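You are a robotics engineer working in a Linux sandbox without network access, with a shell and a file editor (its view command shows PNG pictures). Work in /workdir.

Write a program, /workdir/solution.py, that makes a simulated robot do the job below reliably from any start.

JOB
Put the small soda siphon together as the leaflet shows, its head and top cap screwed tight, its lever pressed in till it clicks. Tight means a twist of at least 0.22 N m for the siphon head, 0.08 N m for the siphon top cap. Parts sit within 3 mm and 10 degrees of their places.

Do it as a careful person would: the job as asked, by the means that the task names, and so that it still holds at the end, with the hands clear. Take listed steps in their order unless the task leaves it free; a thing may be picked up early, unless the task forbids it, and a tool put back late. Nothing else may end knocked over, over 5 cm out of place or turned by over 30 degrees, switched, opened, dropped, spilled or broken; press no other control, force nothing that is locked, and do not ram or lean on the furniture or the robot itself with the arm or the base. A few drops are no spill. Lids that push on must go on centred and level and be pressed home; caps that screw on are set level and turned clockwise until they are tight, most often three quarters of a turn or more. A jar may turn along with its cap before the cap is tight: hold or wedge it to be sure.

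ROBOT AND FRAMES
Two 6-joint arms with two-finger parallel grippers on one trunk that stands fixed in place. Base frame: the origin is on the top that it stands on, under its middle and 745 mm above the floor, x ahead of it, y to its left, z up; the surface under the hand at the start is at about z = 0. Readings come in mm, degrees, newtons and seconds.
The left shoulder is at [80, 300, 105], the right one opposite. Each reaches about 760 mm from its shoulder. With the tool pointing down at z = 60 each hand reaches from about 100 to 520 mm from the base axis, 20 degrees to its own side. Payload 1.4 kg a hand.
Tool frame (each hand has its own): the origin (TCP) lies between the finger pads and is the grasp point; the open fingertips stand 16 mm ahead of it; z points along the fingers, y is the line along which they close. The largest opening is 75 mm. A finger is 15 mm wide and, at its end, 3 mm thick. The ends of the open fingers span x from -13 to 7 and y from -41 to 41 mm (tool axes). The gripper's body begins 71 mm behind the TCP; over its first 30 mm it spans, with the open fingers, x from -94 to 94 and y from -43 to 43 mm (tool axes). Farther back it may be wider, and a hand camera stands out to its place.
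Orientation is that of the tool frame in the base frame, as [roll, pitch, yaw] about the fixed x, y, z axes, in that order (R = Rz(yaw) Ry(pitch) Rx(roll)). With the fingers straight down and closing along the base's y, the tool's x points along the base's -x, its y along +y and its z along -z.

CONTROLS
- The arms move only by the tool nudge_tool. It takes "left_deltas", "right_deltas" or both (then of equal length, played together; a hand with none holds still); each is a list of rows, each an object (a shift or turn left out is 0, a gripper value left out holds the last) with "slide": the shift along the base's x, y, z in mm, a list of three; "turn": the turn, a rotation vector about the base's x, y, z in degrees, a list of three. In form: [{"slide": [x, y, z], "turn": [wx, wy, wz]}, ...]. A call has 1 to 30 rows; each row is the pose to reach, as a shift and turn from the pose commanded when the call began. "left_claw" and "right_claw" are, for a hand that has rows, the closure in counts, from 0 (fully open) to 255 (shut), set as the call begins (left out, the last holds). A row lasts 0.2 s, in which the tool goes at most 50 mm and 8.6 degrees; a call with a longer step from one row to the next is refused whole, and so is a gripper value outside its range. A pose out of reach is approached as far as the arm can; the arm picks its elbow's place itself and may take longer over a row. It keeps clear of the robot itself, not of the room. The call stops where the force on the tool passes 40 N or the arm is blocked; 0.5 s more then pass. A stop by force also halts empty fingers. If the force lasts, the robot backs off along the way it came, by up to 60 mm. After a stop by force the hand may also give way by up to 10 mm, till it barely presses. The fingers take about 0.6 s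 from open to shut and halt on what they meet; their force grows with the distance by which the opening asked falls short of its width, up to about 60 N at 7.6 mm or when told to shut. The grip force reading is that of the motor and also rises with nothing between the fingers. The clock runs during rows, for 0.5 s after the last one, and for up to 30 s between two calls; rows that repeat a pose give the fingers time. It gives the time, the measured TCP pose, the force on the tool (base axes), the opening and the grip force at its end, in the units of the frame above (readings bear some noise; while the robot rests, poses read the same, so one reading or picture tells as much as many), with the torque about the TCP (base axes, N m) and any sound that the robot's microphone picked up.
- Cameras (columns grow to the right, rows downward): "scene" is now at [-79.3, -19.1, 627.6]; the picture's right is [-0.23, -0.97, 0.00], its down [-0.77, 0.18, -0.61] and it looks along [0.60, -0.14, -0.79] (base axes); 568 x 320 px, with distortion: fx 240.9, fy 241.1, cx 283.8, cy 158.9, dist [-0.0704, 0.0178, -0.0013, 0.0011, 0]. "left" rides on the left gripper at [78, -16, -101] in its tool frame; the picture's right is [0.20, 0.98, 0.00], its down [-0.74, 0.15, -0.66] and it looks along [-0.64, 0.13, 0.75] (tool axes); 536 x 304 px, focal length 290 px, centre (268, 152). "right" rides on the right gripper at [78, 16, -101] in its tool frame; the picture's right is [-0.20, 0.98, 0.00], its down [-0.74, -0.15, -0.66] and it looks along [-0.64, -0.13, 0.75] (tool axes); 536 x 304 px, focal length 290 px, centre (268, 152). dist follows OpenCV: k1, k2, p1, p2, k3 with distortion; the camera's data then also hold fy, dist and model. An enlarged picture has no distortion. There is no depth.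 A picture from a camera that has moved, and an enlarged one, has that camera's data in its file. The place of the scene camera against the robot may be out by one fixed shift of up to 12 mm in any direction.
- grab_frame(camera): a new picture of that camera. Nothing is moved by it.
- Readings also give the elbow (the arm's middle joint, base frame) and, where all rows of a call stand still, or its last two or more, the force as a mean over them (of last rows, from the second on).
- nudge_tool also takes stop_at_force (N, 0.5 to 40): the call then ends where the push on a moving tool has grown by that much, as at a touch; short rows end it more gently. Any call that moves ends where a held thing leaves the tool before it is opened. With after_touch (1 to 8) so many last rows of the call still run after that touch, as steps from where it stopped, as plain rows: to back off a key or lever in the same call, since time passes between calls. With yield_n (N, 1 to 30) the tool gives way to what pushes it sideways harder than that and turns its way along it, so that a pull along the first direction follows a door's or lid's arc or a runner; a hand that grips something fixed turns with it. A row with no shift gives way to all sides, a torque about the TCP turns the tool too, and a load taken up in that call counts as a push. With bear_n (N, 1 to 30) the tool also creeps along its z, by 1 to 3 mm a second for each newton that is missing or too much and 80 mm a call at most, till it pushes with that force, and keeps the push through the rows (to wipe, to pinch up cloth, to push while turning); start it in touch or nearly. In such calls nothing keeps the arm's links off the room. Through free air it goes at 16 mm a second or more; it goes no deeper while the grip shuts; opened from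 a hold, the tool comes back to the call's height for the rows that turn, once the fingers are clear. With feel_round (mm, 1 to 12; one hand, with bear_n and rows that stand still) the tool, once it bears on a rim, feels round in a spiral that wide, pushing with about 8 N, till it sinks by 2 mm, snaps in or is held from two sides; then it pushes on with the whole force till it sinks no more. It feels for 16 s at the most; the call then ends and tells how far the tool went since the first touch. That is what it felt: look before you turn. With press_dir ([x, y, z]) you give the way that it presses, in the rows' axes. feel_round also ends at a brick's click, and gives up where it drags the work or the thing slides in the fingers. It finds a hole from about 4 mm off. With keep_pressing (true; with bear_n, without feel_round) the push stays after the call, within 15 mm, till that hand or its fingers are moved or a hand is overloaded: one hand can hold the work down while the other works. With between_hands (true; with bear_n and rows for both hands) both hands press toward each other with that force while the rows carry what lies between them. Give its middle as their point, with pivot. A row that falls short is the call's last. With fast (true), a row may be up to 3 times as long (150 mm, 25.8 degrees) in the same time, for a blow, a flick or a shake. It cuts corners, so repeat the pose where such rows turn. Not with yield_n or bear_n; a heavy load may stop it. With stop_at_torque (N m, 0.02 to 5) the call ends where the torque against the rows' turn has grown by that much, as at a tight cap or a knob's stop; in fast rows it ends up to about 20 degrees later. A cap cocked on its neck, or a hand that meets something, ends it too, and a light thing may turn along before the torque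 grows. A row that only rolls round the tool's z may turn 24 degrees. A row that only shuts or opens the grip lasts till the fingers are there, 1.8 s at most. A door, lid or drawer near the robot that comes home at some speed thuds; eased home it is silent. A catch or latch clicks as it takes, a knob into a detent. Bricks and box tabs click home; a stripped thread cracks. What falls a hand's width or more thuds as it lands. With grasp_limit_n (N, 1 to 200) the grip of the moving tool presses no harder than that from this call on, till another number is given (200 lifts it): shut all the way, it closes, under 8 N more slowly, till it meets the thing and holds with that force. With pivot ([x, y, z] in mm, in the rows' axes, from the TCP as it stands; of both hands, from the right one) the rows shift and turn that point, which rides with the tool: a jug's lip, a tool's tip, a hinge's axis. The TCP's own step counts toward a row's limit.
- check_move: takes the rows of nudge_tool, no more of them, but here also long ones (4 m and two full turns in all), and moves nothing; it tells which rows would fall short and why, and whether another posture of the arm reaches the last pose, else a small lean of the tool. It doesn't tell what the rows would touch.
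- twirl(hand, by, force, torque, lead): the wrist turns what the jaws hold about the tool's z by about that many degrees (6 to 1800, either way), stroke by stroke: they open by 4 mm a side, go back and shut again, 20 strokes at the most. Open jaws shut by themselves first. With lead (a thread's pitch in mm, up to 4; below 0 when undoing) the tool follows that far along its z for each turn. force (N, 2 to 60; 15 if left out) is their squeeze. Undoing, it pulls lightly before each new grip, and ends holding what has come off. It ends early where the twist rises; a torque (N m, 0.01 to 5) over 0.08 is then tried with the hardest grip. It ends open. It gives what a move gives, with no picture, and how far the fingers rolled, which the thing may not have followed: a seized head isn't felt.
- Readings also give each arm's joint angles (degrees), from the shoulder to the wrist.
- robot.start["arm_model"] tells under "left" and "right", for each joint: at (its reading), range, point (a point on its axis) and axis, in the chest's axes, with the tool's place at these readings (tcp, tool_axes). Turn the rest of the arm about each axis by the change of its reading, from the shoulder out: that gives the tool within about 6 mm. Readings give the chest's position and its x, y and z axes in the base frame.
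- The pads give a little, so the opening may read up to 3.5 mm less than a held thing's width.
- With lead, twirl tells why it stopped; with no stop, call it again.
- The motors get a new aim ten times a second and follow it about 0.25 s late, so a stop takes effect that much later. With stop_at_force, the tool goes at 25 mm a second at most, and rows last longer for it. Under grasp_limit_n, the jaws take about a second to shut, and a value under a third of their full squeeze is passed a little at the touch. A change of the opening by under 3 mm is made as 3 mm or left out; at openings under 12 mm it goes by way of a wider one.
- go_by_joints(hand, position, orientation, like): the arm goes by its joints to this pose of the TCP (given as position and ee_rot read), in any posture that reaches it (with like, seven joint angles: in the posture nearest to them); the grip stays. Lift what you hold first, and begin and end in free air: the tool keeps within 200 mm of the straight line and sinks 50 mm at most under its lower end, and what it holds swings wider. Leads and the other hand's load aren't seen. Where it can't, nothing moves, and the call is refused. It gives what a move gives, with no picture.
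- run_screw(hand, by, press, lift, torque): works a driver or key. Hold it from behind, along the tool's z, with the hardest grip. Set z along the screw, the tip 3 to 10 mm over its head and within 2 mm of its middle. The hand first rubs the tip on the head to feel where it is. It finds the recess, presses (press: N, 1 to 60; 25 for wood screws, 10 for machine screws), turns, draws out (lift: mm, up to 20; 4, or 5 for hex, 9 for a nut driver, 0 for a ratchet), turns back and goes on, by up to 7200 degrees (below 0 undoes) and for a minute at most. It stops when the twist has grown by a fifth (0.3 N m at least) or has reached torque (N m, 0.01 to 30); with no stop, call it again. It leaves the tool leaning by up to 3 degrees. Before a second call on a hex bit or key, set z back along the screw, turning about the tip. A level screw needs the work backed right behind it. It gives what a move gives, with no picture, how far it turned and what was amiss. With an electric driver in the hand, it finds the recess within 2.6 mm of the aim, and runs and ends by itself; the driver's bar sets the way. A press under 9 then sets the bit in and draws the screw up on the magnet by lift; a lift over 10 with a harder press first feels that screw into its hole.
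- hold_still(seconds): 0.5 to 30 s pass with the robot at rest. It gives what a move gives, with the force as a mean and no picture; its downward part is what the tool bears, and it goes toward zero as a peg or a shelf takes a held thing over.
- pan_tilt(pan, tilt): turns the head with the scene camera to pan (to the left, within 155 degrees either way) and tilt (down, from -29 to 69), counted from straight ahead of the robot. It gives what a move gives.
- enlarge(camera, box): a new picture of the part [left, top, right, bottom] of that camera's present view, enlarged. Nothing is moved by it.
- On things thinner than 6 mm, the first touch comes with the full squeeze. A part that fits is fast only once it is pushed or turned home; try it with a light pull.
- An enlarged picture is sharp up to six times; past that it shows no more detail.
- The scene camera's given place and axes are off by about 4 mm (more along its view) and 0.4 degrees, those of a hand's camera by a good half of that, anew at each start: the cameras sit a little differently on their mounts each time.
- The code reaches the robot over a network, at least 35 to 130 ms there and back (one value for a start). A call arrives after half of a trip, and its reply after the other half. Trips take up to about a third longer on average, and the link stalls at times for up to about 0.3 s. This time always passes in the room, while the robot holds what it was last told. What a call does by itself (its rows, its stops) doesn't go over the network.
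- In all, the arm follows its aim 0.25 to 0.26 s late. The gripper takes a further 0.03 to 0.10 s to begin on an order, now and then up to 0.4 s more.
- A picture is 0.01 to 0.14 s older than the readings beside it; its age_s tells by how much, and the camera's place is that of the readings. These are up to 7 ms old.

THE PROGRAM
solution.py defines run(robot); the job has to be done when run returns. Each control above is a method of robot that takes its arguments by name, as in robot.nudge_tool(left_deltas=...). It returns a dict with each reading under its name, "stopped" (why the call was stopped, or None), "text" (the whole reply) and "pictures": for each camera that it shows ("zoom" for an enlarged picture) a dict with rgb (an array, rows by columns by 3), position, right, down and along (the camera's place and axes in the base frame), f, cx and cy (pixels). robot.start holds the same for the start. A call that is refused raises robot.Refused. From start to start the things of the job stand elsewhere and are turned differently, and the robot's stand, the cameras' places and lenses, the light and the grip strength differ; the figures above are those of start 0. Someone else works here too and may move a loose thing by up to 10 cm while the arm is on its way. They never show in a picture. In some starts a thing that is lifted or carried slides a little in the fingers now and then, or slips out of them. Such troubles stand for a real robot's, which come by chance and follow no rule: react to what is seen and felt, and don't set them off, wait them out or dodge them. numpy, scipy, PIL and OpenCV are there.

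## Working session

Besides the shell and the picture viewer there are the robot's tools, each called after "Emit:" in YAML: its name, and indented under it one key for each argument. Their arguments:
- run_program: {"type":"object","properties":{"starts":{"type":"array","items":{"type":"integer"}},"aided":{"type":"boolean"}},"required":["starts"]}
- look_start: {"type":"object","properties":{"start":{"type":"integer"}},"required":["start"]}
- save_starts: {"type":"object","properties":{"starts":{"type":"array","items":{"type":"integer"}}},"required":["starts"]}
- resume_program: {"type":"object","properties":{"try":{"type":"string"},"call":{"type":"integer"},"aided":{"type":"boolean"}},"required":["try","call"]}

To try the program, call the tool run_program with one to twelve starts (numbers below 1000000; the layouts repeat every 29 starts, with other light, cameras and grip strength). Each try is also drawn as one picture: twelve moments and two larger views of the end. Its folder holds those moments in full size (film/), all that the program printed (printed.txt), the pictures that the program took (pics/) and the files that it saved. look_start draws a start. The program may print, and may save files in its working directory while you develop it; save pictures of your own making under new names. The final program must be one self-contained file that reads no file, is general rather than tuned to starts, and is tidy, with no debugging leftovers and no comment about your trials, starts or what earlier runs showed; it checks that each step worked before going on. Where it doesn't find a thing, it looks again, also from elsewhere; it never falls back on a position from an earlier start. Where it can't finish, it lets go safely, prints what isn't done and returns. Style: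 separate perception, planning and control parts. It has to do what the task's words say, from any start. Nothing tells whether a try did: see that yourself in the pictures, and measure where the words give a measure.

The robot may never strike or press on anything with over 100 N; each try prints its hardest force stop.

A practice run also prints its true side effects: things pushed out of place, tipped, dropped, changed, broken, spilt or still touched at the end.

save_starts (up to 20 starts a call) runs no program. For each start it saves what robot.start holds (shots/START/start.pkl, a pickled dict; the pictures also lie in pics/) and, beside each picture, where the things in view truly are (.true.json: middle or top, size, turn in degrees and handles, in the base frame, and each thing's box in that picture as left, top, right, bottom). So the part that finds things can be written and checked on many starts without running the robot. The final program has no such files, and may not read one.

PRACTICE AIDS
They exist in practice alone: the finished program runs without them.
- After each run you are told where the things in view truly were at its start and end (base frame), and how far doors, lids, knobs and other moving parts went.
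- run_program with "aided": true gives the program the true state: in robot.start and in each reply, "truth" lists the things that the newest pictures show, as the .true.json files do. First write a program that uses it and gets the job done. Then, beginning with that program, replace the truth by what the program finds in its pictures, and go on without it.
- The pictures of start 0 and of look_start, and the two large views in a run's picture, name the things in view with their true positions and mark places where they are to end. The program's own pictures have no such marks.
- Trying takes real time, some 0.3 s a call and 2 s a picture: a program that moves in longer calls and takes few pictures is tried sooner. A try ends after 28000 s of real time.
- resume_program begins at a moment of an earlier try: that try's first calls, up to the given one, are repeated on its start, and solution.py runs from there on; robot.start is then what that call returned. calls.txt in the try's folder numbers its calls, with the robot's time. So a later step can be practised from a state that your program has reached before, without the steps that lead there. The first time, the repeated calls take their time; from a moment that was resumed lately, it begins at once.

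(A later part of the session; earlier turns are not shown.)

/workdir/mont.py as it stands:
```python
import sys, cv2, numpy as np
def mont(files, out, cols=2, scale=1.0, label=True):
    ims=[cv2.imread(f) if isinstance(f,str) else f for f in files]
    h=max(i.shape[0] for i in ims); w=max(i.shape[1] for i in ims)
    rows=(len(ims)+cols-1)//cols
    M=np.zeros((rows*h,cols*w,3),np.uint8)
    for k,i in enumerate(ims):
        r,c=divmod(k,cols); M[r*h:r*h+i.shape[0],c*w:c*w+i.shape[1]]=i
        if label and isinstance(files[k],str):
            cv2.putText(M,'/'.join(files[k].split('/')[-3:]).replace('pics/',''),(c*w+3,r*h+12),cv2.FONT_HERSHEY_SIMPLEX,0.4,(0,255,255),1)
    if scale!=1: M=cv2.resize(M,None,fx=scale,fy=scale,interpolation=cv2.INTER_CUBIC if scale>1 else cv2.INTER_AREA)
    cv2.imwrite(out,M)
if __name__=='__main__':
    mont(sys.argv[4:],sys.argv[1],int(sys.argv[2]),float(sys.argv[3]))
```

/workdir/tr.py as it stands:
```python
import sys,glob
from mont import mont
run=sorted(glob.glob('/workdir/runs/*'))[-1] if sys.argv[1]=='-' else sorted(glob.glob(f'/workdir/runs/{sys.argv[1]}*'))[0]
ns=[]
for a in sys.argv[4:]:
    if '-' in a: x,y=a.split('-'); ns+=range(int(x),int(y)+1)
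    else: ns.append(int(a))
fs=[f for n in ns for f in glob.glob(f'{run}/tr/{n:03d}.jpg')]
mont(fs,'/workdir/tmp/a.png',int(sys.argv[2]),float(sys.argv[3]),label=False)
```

```bash
cd /workdir; grep -n "" runs/071_start38/out.txt | sed -n '/STEP 2/,/STEP 4/p' | grep -v "single\|gone \[\]" | cut -c1-175 | head -120
```

```text
31:===== STEP 2 put the seal in place: call 57 clock 89.2 real 124 cpu 25
32:  # 22 sight seal 0.89 n195 [308.7  255.19  -1.17] axis [0.21 0.93]
33:approach seal left 45 merit 44 lean 32 [-17.   -13.31 143.14  26.36 -16.92 -24.55]
34:  # 23 sight seal 0.85 n247 [308.73 256.06  -1.19] axis [0.09 0.52]
35:  # 24 sight seal 0.86 n247 [309.3  256.79  -0.65] axis [0.08 0.33]
36:at grasp t103.1 left p [305.08 256.63  21.6 ] lag [-0.15  0.2  -0.99] E [-0.29 -0.11  0.95  0.02] F [ 1.1 -0.9 -0.5] M [-0.01  0.03 -0.02] w 50.0 0.1 None {}
37:lifted t106.5 left p [304.13 256.98  44.71] lag [-0.67  0.43 -1.92] E [-0.53  0.01  1.68  0.01] F [-2.   0.2 -3.9] M [-0.02 -0.11  0.05] w 24.3 1.1 None {}
38:  # 25 inspect seal 0.80 n200 [309.54 257.01  22.8 ] axis [ 0.82 -0.07]
39:   in hand change [0.05 0.62 0.05] [-1.98 -0.11  1.28]
41:  # 26 inspect seal 0.81 n201 [282.1   38.29 198.31] axis [-0.3  -0.01]
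42:   in hand change [-0.07  0.07  0.01] [-0.42  0.1   0.87]
43:  # 27 sight bottle 0.74 n135 [281.53  38.89  -1.45] axis [ 0.41 -0.22]
44:  # 28 sight bottle 0.70 n95 [281.22  43.71   0.12] axis [ 0.37 -0.35]
45:  hover 0 [  0.13   0.22 190.71]
46:  # 29 siphon left 0.60 n249 [281.41  41.12  -0.03] axis [ 0.39 -0.11]
48:  # 31 siphon right 0.59 n220 [281.16  40.17   0.26] axis [ 0.18 -0.14]
50:   compare [ 0.68 -1.39 -0.86] [ 0.19 -0.51 -0.31] [0.68 0.65]
51:  foot [  0.81  -1.17 189.84] bias [ 0.59 -1.42 -0.86]
52:  hover 0 [ -0.27   0.18 186.68]
53:  # 33 siphon left 0.62 n246 [282.    42.02  -0.14] axis [ 0.39 -0.13]
55:  # 35 siphon right 0.57 n218 [279.79  41.46   2.58] axis [ 0.22 -0.23]
57:   compare [-0.59 -0.81  0.15] [ 0.06 -0.22 -0.71] [0.67 0.57]
58:  foot [ -0.86  -0.63 186.82] bias [-0.03 -2.24 -0.72]
59:  hover 1 [ -0.13  -0.28 187.68]
60:descend 181.5 foot [  0.33  -0.64 181.34] t132.0 left p [278.39  46.84 204.49] lag [ 0.17 -1.06 -0.93] E [-0.05 -0.03  0.51  0.01] F [ 1.3 -1.9  1. ] M [0.05 0.02 0.03] w 2
61:  # 37 siphon left 0.65 n198 [280.82  41.56  -0.27] axis [ 0.41 -0.23]
62:  # 38 seated seal 0.82 n207 [282.01  40.98 179.49] axis [-0.15  0.33]
63:seated seal (array([-0.04,  0.76,  0.49]), array([-0.15,  0.33]))
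64:===== STEP 3 put the tube in place: call 98 clock 136.8 real 165 cpu 31
65:  # 39 sight tube 0.67 n146 [398.22 279.32  12.04] axis [-0.    0.03]
66:approach tube left 29 merit 46 lean 70 [ -7.23 -29.6  140.09   3.52  -7.2    0.82]
67:  # 40 sight tube 0.62 n103 [398.31 278.6   11.96] axis [-0.    0.02]
68:  # 41 sight tube 0.70 n124 [398.29 278.66  12.1 ] axis [-0.    0.02]
69:at grasp t147.6 left p [389.73 279.02 181.18] lag [-0.12 -0.26 -0.49] E [-0.17  0.06  0.02 -0.08] F [-1.7 -0.8 -0.1] M [0.   0.06 0.02] w 44.0 0.1 None {}
70:lifted t152.5 left p [389.73 277.63 238.37] lag [-0.65 -0.68 -2.3 ] E [-0.84  0.05  0.28  0.01] F [-1.6  0.2 -1.1] M [ 0.01 -0.01 -0.03] w 20.8 27.2 None {}
71:  # 42 inspect tube 0.64 n110 [397.6  274.98  69.65] axis [0.09 0.89]
72:   in hand change [ 0.24 -0.14 -0.75] [-0.22  0.12 -0.52]
74:  # 43 inspect tube 0.73 n110 [284.12  43.08 203.44] axis [-0.23 -0.84]
75:   in hand change [-0.21  0.36  0.58] [-1.06  0.22  1.54]
76:  # 44 sight bottle 0.72 n136 [281.    37.34  -1.14] axis [ 0.63 -0.16]
77:  hover 0 [ -0.16   1.2  195.7 ]
78:  # 45 siphon right 0.71 n206 [281.78  36.2   -1.03] axis [0.24 0.17]
80:  # 47 siphon scene 0.73 n182 [285.68  39.53  -4.38] axis [0.03 0.3 ]
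82:   compare [ 3.15  0.94 -2.17] [ 0.4  -0.09 -0.01] [0.73 0.51]
83:  foot [  2.99   2.14 193.53] bias [ 2.88 -0.23 -2.18]
84:  hover 0 [  0.29   1.09 191.95]
85:  # 49 siphon right 0.68 n210 [282.03  36.85  -1.08] axis [0.14 0.17]
87:  # 51 siphon scene 0.73 n180 [285.22  39.49  -3.98] axis [0.07 0.29]
89:   compare [-0.28 -0.02 -0.06] [-0.02  0.02  0.  ] [0.73 0.5 ]
90:  foot [  0.     1.07 191.89] bias [ 2.66 -0.2  -2.23]
91:  hover 5 [ -0.05  -0.52 192.56]
92:descend 185 foot [  1.99  -2.55 188.53] t180.9 left p [272.95  42.88 358.62] lag [-0.1   0.47  4.59] E [ 0.4  -0.48 -0.79  0.01] F [0.7 0.  4.4] M [0.14 0.13 0.01] w 20.8 2
93:  hover 4 [ -0.21   0.13 193.56]
94:descend 185 foot [  1.98  -2.13 188.8 ] t195.1 left p [273.    42.99 358.9 ] lag [-0.15  0.6   4.46] E [ 0.65 -0.41 -0.78  0.03] F [0.7 0.3 1.9] M [0.17 0.13 0.04] w 20.8 2
95:  hover 0 [  0.17   0.12 193.49]
96:descend 185 foot [  1.88  -1.19 188.69] t200.0 left p [273.45  43.25 358.87] lag [-0.52  0.43  4.56] E [ 0.9  -0.64 -0.69  0.01] F [0.8 0.1 3. ] M [ 0.11  0.1  -0.03] w 20.
97:  hover 0 [  0.12   1.08 192.58]
98:  # 53 siphon right 0.69 n211 [281.03  36.38  -0.79] axis [0.34 0.25]
100:  # 55 siphon scene 0.75 n179 [282.97  39.97  -2.45] axis [0.38 0.02]
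102:   compare [-2.81  3.23 -1.07] [ 1.18  0.26 -0.01] [0.75 0.48]
103:  foot [ -2.68   4.3  191.51] bias [ 0.61 -0.39 -3.35]
104:  hover 1 [  0.15  -0.55 192.45]
105:  # 57 siphon right 0.70 n211 [281.3   36.41  -0.84] axis [0.25 0.22]
107:  # 59 siphon scene 0.72 n181 [282.92  40.25  -1.73] axis [ 0.22 -0.09]
109:   compare [-0.33  0.18 -1.53] [-0.02  0.64 -0.01] [0.72 0.49]
110:  foot [ -0.17  -0.36 190.92] bias [ 2.15 -0.15 -4.87]
111:  hover 3 [  0.77  -0.15 192.19]
112:  # 61 siphon right 0.70 n211 [281.11  36.41  -0.85] axis [0.3  0.22]
114:  # 63 siphon scene 0.74 n179 [284.06  39.94  -3.14] axis [0.28 0.06]
116:   compare [0.39 0.22 2.55] [ 0.01  0.1  -0.  ] [0.71 0.48]
117:  foot [  1.16   0.07 194.74] bias [ 2.85  0.05 -2.32]
118:  hover 1 [ -0.37  -0.1  192.64]
119:descend 185 foot [  1.44  -2.38 188.78] t226.0 left p [272.7   42.04 358.76] lag [-1.41 -0.03  5.09] E [ 1.21 -0.81 -0.69 -0.03] F [ 2.5 -0.3  7.7] M [ 0.08  0.27 -0.01] w
120:  hover 0 [  0.    -0.5  193.63]
121:descend 185 foot [  2.07  -2.31 188.46] t230.9 left p [272.83  42.5  358.39] lag [-0.63  0.92  4.84] E [ 0.97 -0.67 -0.82 -0.04] F [ 0.5 -0.3  4. ] M [0.06 0.11 0.07] w 20
122:  hover 0 [ -0.33  -0.42 193.13]
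123:descend 185 foot [  1.69  -1.78 189.08] t235.8 left p [272.77  42.53 359.06] lag [-1.16  0.66  5.56] E [ 1.27 -1.07 -0.8  -0.02] F [ 0.7 -0.2  3.3] M [ 0.02  0.12 -0.01] w
124:  hover 0 [  0.06  -0.15 192.4 ]
125:  # 65 siphon right 0.69 n211 [280.9   36.61  -0.85] axis [0.34 0.21]
127:  # 67 siphon scene 0.72 n179 [284.03  39.86  -3.27] axis [0.33 0.08]
129:   compare [-3.06  3.14 -0.78] [1.2  0.37 0.02] [0.73 0.5 ]
130:  foot [ -3.     3.   191.62] bias [ 0.85 -0.29 -3.15]
131:  hover 0 [  0.21   1.04 192.49]
132:  # 69 siphon right 0.69 n211 [280.85  36.45  -0.87] axis [0.32 0.26]
134:  # 71 siphon scene 0.74 n180 [282.86  39.95  -2.36] axis [0.39 0.02]
136:   compare [-0.7  -0.45 -1.65] [-0.    0.55  0.02] [0.72 0.49]
137:  foot [ -0.49   0.59 190.83] bias [ 1.74 -0.75 -4.81]
138:  hover 5 [ -0.19   0.17 193.67]
139:descend 185 foot [  0.87  -1.5  186.41] t258.9 left p [273.81  42.71 358.7 ] lag [-0.35  0.49  1.39] E [ 0.55 -0.38 -0.2   0.02] F [ 1.2 -1.4  3.4] M [0.05 0.11 0.01] w 20
140:  STOPPED 211 stopped in row 17 (left hand): the arm was blocked; the commanded pose is now the measured one
141:  SOUND 212 thud
142:Trouble: the left hand was stopped: stopped in row 17 (left hand): the arm was blocked; the commanded pose is now the measured one
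143:  # 73 inspect tube 0.34 n114 [257.65  82.36 189.98] axis [  7.3  -15.12]
144:   in hand change [-0.25 10.76  1.57] [ 2.03  0.2  -2.02]
145:  gone ['plunger']
146:Trouble: the left hand fell short of its goal
147:  # 74 inspect tube 0.61 n104 [210.64 306.5  348.46] axis [24.65  0.19]
148:   in hand change [-0.02 15.85  0.03] [-1.26 -0.44  0.45]
151:  # 75 inspect tube 0.82 n94 [277.84  34.25 206.11] axis [2.39 0.01]
152:   in hand change [-0.07  1.98 -0.51] [-1.2   0.16  1.51]
153:  # 76 sight bottle 0.56 n140 [282.08  19.65  10.14] axis [0.04 4.  ]
154:  hover 0 [ -1.58  -1.32 197.99]
155:  # 77 siphon right 0.33 n207 [286.12  26.1    1.26] axis [-0.44 -0.3 ]
156:  # 78 siphon scene 0.19 n179 [279.7   34.6   -3.42] axis [ 0.03 -0.03]
157:  # 79 siphon right 0.46 n198 [282.07  38.8    0.26] axis [-0.17 -0.48]
159:  # 81 siphon right 0.46 n186 [282.31  39.4    0.42] axis [-0.27 -0.64]
161:  # 83 siphon scene 0.20 n179 [278.61  33.86  -2.24] axis [0.03 0.12]
162:  # 84 siphon right 0.33 n192 [286.91  26.38   1.42] axis [-0.58 -0.08]
163:Trouble: the tube cannot be seen over the siphon
164:  # 85 inspect tube 0.83 n95 [276.87  24.7  200.33] axis [ 1.39 -0.04]
165:   in hand change [-0.06  1.24 -0.36] [-0.41  0.13  0.5 ]
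168:  # 86 inspect tube 0.85 n96 [283.31  21.36 203.66] axis [-0.66  0.81]
169:   in hand change [ 0.04 -0.81  0.17] [ 0.8  -0.3  -1.09]
170:  # 87 sight bottle 0.53 n119 [282.62  16.3   -3.42] axis [-0.23  7.74]
171:  hover 1 [ -2.02  -0.12 196.49]
172:  # 88 siphon right 0.38 n199 [282.39  36.98  -3.12] axis [0.02 0.18]
174:  # 90 siphon scene 0.49 n185 [286.66  40.62  -3.64] axis [-1.09 -0.21]
176:  # 92 siphon right 0.17 n198 [278.41  33.86  -3.23] axis [ 0.17 -0.25]
177:  # 93 siphon right 0.17 n186 [278.96  34.97  -3.28] axis [ 0.34 -0.26]
178:  # 94 siphon right 0.43 n189 [282.75  37.18  -1.21] axis [-0.   -0.73]
```

View /workdir/runs/071_start38/film.png

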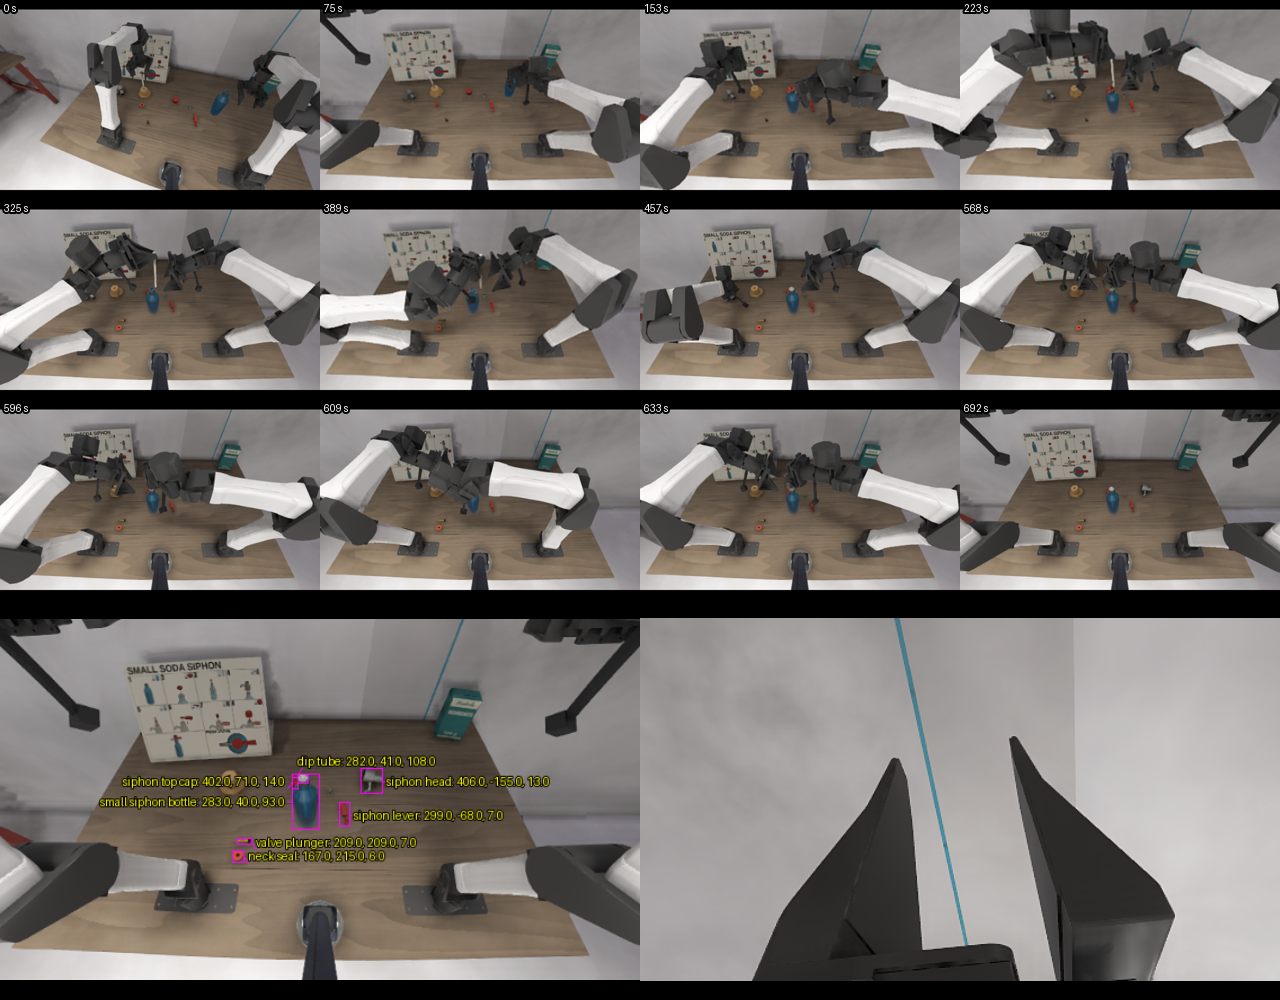

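```bash
cd /workdir && python3 tr.py 071_start38 2 1.0 46,48,54,56,70,72
```

```text
Traceback (most recent call last):
  File "/workdir/tr.py", line 7, in <module>
    else: ns.append(int(a))
                    ~~~^^^
ValueError: invalid literal for int() with base 10: '46,48,54,56,70,72'
```

View /workdir/tmp/a.png

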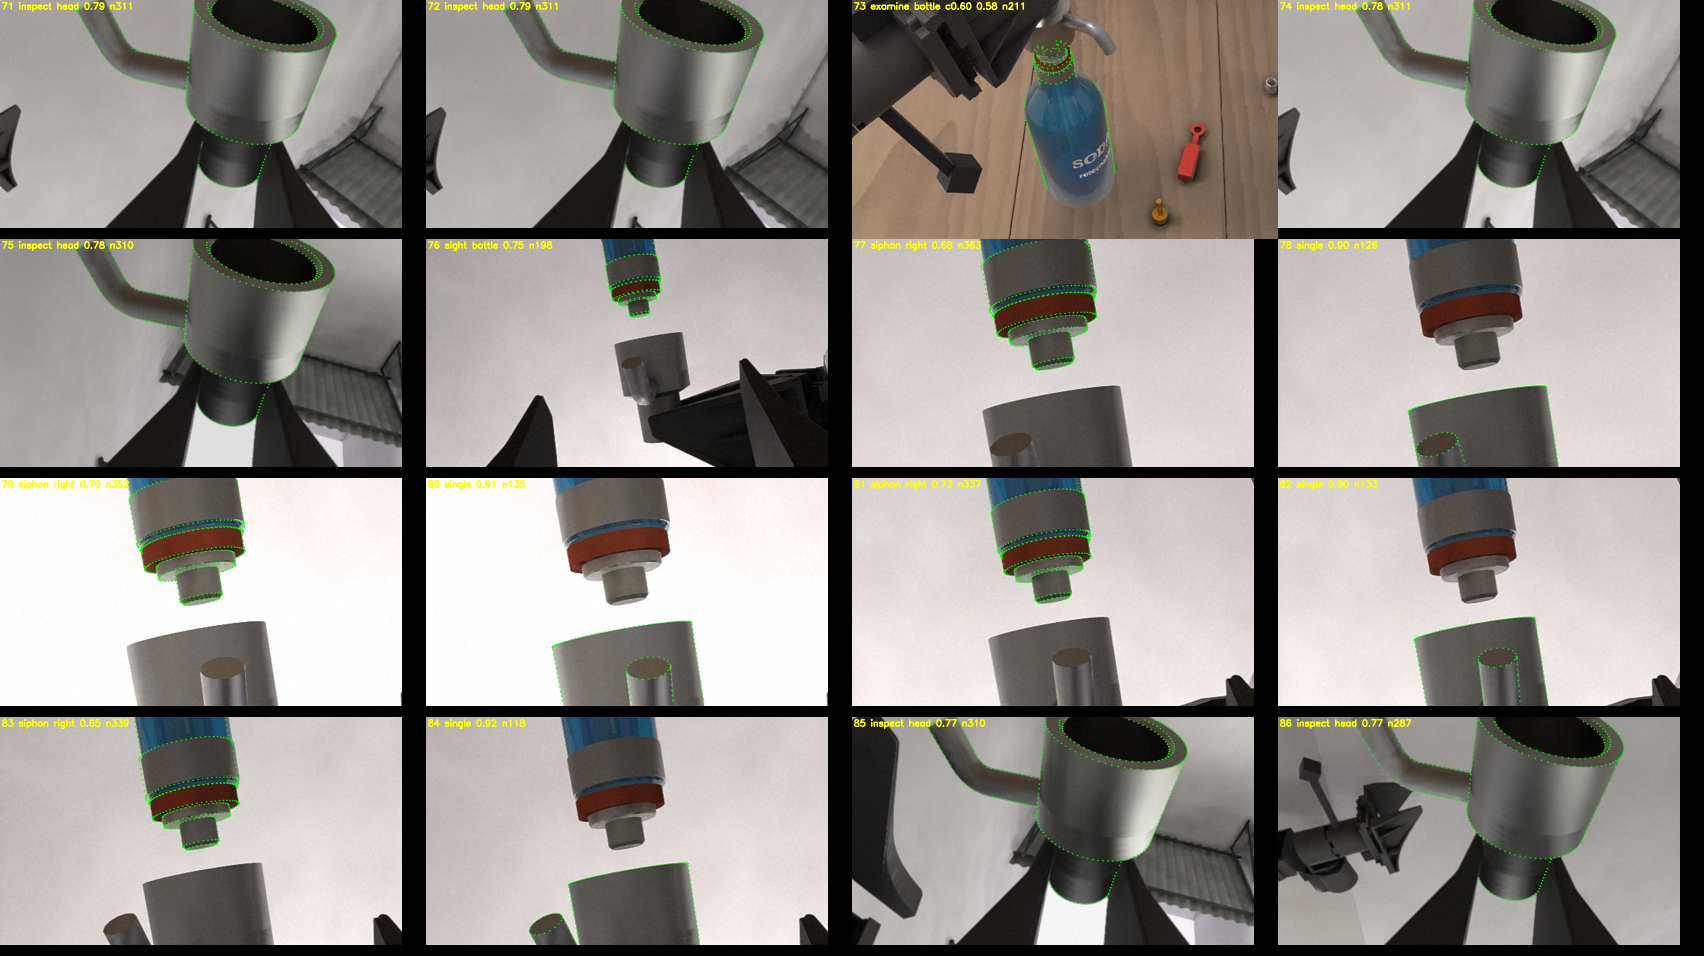

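```bash
cd /workdir && python3 tr.py 071_start38 3 0.62 45 46 48 47 54 56 && grep -n "" runs/071_start38/out.txt | sed -n '78,117p' | grep "single\|compare" | cut -c1-140
```

```text
79:  # 46 single 0.82 n83 [285.77  33.95 193.85] axis [-0.39 -1.58]
81:  # 48 single 0.50 n100 [283.63  36.49 196.45] axis [ 0.15 -0.67]
82:   compare [ 3.15  0.94 -2.17] [ 0.4  -0.09 -0.01] [0.73 0.51]
86:  # 50 single 0.79 n85 [282.93  34.42 192.06] axis [-0.08 -1.66]
88:  # 52 single 0.51 n102 [283.45  35.7  192.11] axis [ 0.21 -0.43]
89:   compare [-0.28 -0.02 -0.06] [-0.02  0.02  0.  ] [0.73 0.5 ]
99:  # 54 single 0.84 n85 [279.82  34.75 192.02] axis [ 0.68 -1.35]
101:  # 56 single 0.50 n104 [282.23  39.03 192.18] axis [ 0.14 -1.35]
102:   compare [-2.81  3.23 -1.07] [ 1.18  0.26 -0.01] [0.75 0.48]
106:  # 58 single 0.81 n85 [282.79  32.51 192.29] axis [-0.09 -1.41]
108:  # 60 single 0.50 n108 [280.31  33.98 190.1 ] axis [-0.38  0.09]
109:   compare [-0.33  0.18 -1.53] [-0.02  0.64 -0.01] [0.72 0.49]
113:  # 62 single 0.78 n81 [284.08  33.42 194.92] axis [-0.36 -1.04]
115:  # 64 single 0.49 n103 [283.61  34.59 192.1 ] axis [-0.14  0.1 ]
116:   compare [0.39 0.22 2.55] [ 0.01  0.1  -0.  ] [0.71 0.48]
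```

View /workdir/tmp/a.png

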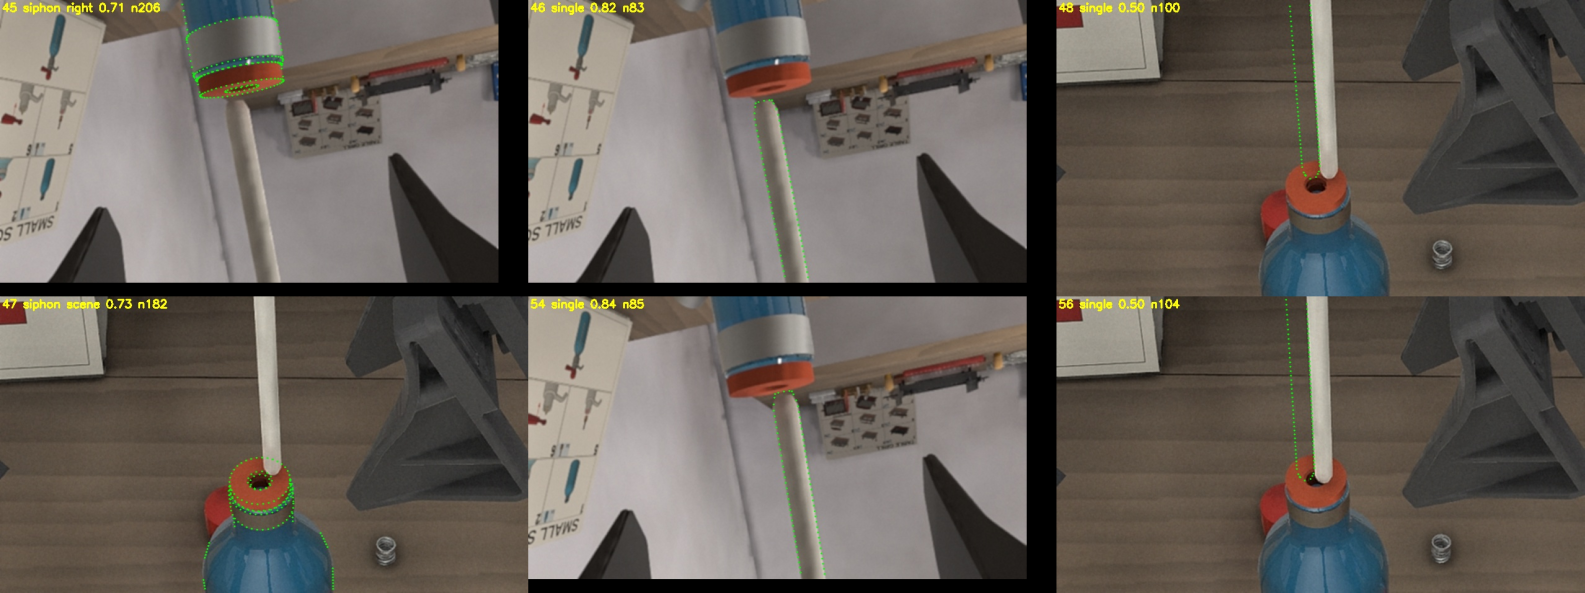

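```bash
cd /workdir && grep -n "" runs/071_start43/out.txt | sed -n '/STEP 8/,$p' | grep -v "single\|gone \[\]" | cut -c1-230 | head -70; grep "spring" runs/071_start43/out.txt | head -4 | cut -c1-120
```

```text
260:===== STEP 8 put the spring in place: call 508 clock 681.2 real 657 cpu 62
261:  # 127 sight spring 0.66 n279 [ 86.21 137.32   0.14] axis [-0.85 -0.79]
262:approach spring right 25 merit 44 lean 36 [ 83.47  16.41 113.41  12.05 -16.17 -18.19]
263:  # 128 sight spring 0.07 n300 [ 83.53 166.53   0.61] axis [-4.38 -1.79]
264:Trouble: the spring is not where it was
265:  gone ['spring']
266:  # 129 examine spring c0.89 0.29 n151 [-90.2    5.03   0.01] axis [0.01 0.29]
267:  # 130 examine spring c0.00 0.16 n88 [ 364.02 -201.08    0.07] axis [ 0.03 -0.04]
268:  # 131 examine spring c0.83 0.19 n78 [-95.73 -38.48   0.  ] axis [0.04 0.23]
269:  # 132 examine spring c0.00 0.17 n92 [169.59 -76.84  -0.05] axis [-0.01 -0.13]
270:  STOPPED 526 right hand out of reach, approached as far as the arm can: row 14 (row 14: the arm would meet the robot's body; short by 10.0 mm and 2.0 degrees)
271:Trouble: the right hand was stopped: right hand out of reach, approached as far as the arm can: row 14 (row 14: the arm would meet the robot's body; short by 10.0 mm and 2.0 degrees)
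273:  # 133 sight spring 0.10 n290 [-96.    11.89   0.02] axis [ 1.75 -1.22]
274:Trouble: the spring is not where it was
275:  gone ['spring']
276:  # 134 examine spring c1.00 0.29 n150 [-92.04   4.96   0.01] axis [-0.05  0.23]
277:  # 135 examine spring c0.98 0.17 n92 [-94.48 -38.29   0.01] axis [-0.1   0.24]
278:Trouble: the right hand fell short of its goal
280:  # 136 examine spring c1.00 0.29 n147 [-91.99   4.91   0.  ] axis [-0.32  0.14]
281:  # 137 examine spring c1.00 0.20 n96 [-93.82 -38.61   0.  ] axis [ 0.16 -0.07]
282:  # 138 examine spring c1.00 0.30 n152 [-91.97   4.95   0.  ] axis [-0.14  0.38]
283:  # 139 examine spring c0.83 0.22 n81 [-95.48 -38.76   0.  ] axis [-0.1   0.13]
284:  # 140 examine spring c1.00 0.51 n253 [49.89 43.79  0.2 ] axis [1.13 0.67]
285:  # 141 sight spring 0.60 n237 [50.34 40.3  -0.11] axis [0.77 1.28]
286:  # 142 sight spring 0.57 n344 [50.67 40.27 -0.15] axis [1.36 1.23]
287:approach spring left 61 merit 75 lean 48 [-72.78 -15.01 148.08  19.58  42.69  55.53]
288:  # 143 sight spring 0.55 n372 [51.07 40.98 -1.04] axis [-0.56 -0.39]
289:  # 144 sight spring 0.59 n368 [50.87 41.3  -1.25] axis [ 0.45 -0.06]
290:  STOPPED 582 left hand out of reach, approached as far as the arm can: row 3 (row 3: the arm would meet the robot's body; short by 4.0 mm and 1.0 degrees)
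291:Trouble: the left hand was stopped: left hand out of reach, approached as far as the arm can: row 3 (row 3: the arm would meet the robot's body; short by 4.0 mm and 1.0 degrees)
292:  gone ['spring']
293:  # 145 examine spring c1.00 0.30 n147 [-92.01   4.94   0.01] axis [-0.36  0.37]
294:  # 146 examine spring c0.22 0.12 n84 [397.77 612.46  -0.  ] axis [-0.    0.02]
295:  # 147 examine spring c0.00 0.26 n109 [232.34 330.73   5.89] axis [ 34.81 -45.51]
296:  # 148 examine spring c0.84 0.18 n85 [-94.98 -38.32   0.  ] axis [-0.1   0.25]
297:  # 149 examine spring c0.36 0.35 n224 [ 115.53 -449.35    2.48] axis [ 0.13 -0.87]
298:  # 150 examine spring c1.00 0.28 n150 [-91.95   4.94   0.01] axis [-0.24  0.24]
299:  # 151 examine spring c1.00 0.19 n94 [-94.1 -38.7   0. ] axis [ 0.06 -0.05]
300:  # 152 examine spring c0.63 0.09 n204 [341.93   9.15  -0.1 ] axis [-0.06 -0.13]
301:  # 153 examine spring c0.59 0.19 n213 [401.2  -12.74   6.09] axis [-51.01 -26.08]
302:  # 154 examine spring c1.00 0.63 n315 [50.84 37.39 -0.4 ] axis [-0.01  0.04]
303:  # 155 examine spring c0.98 0.40 n125 [  92.46 -608.24    6.85] axis [ -0.4  -57.29]
304:  # 156 examine spring c0.67 0.32 n180 [ 102.56 -484.2     1.17] axis [ 0.54 -0.59]
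305:  # 157 sight spring 0.36 n163 [ 117.43 -621.7     6.6 ] axis [-50.1   27.79]
306:Trouble: there is no way to grip the spring
308:Trouble: there is no way to grip the spring
310:Trouble: there is no way to grip the spring
311:Not done: put the spring in place; put the cap in place; screw the cap tight; take the hands clear
  # 11 examine spring c1.00 0.64 n95 [ 79.05 123.03  -0.01] axis [0.11 0.54]
===== STEP 8 put the spring in place: call 508 clock 681.2 real 657 cpu 62
  # 127 sight spring 0.66 n279 [ 86.21 137.32   0.14] axis [-0.85 -0.79]
approach spring right 25 merit 44 lean 36 [ 83.47  16.41 113.41  12.05 -16.17 -18.19]
```

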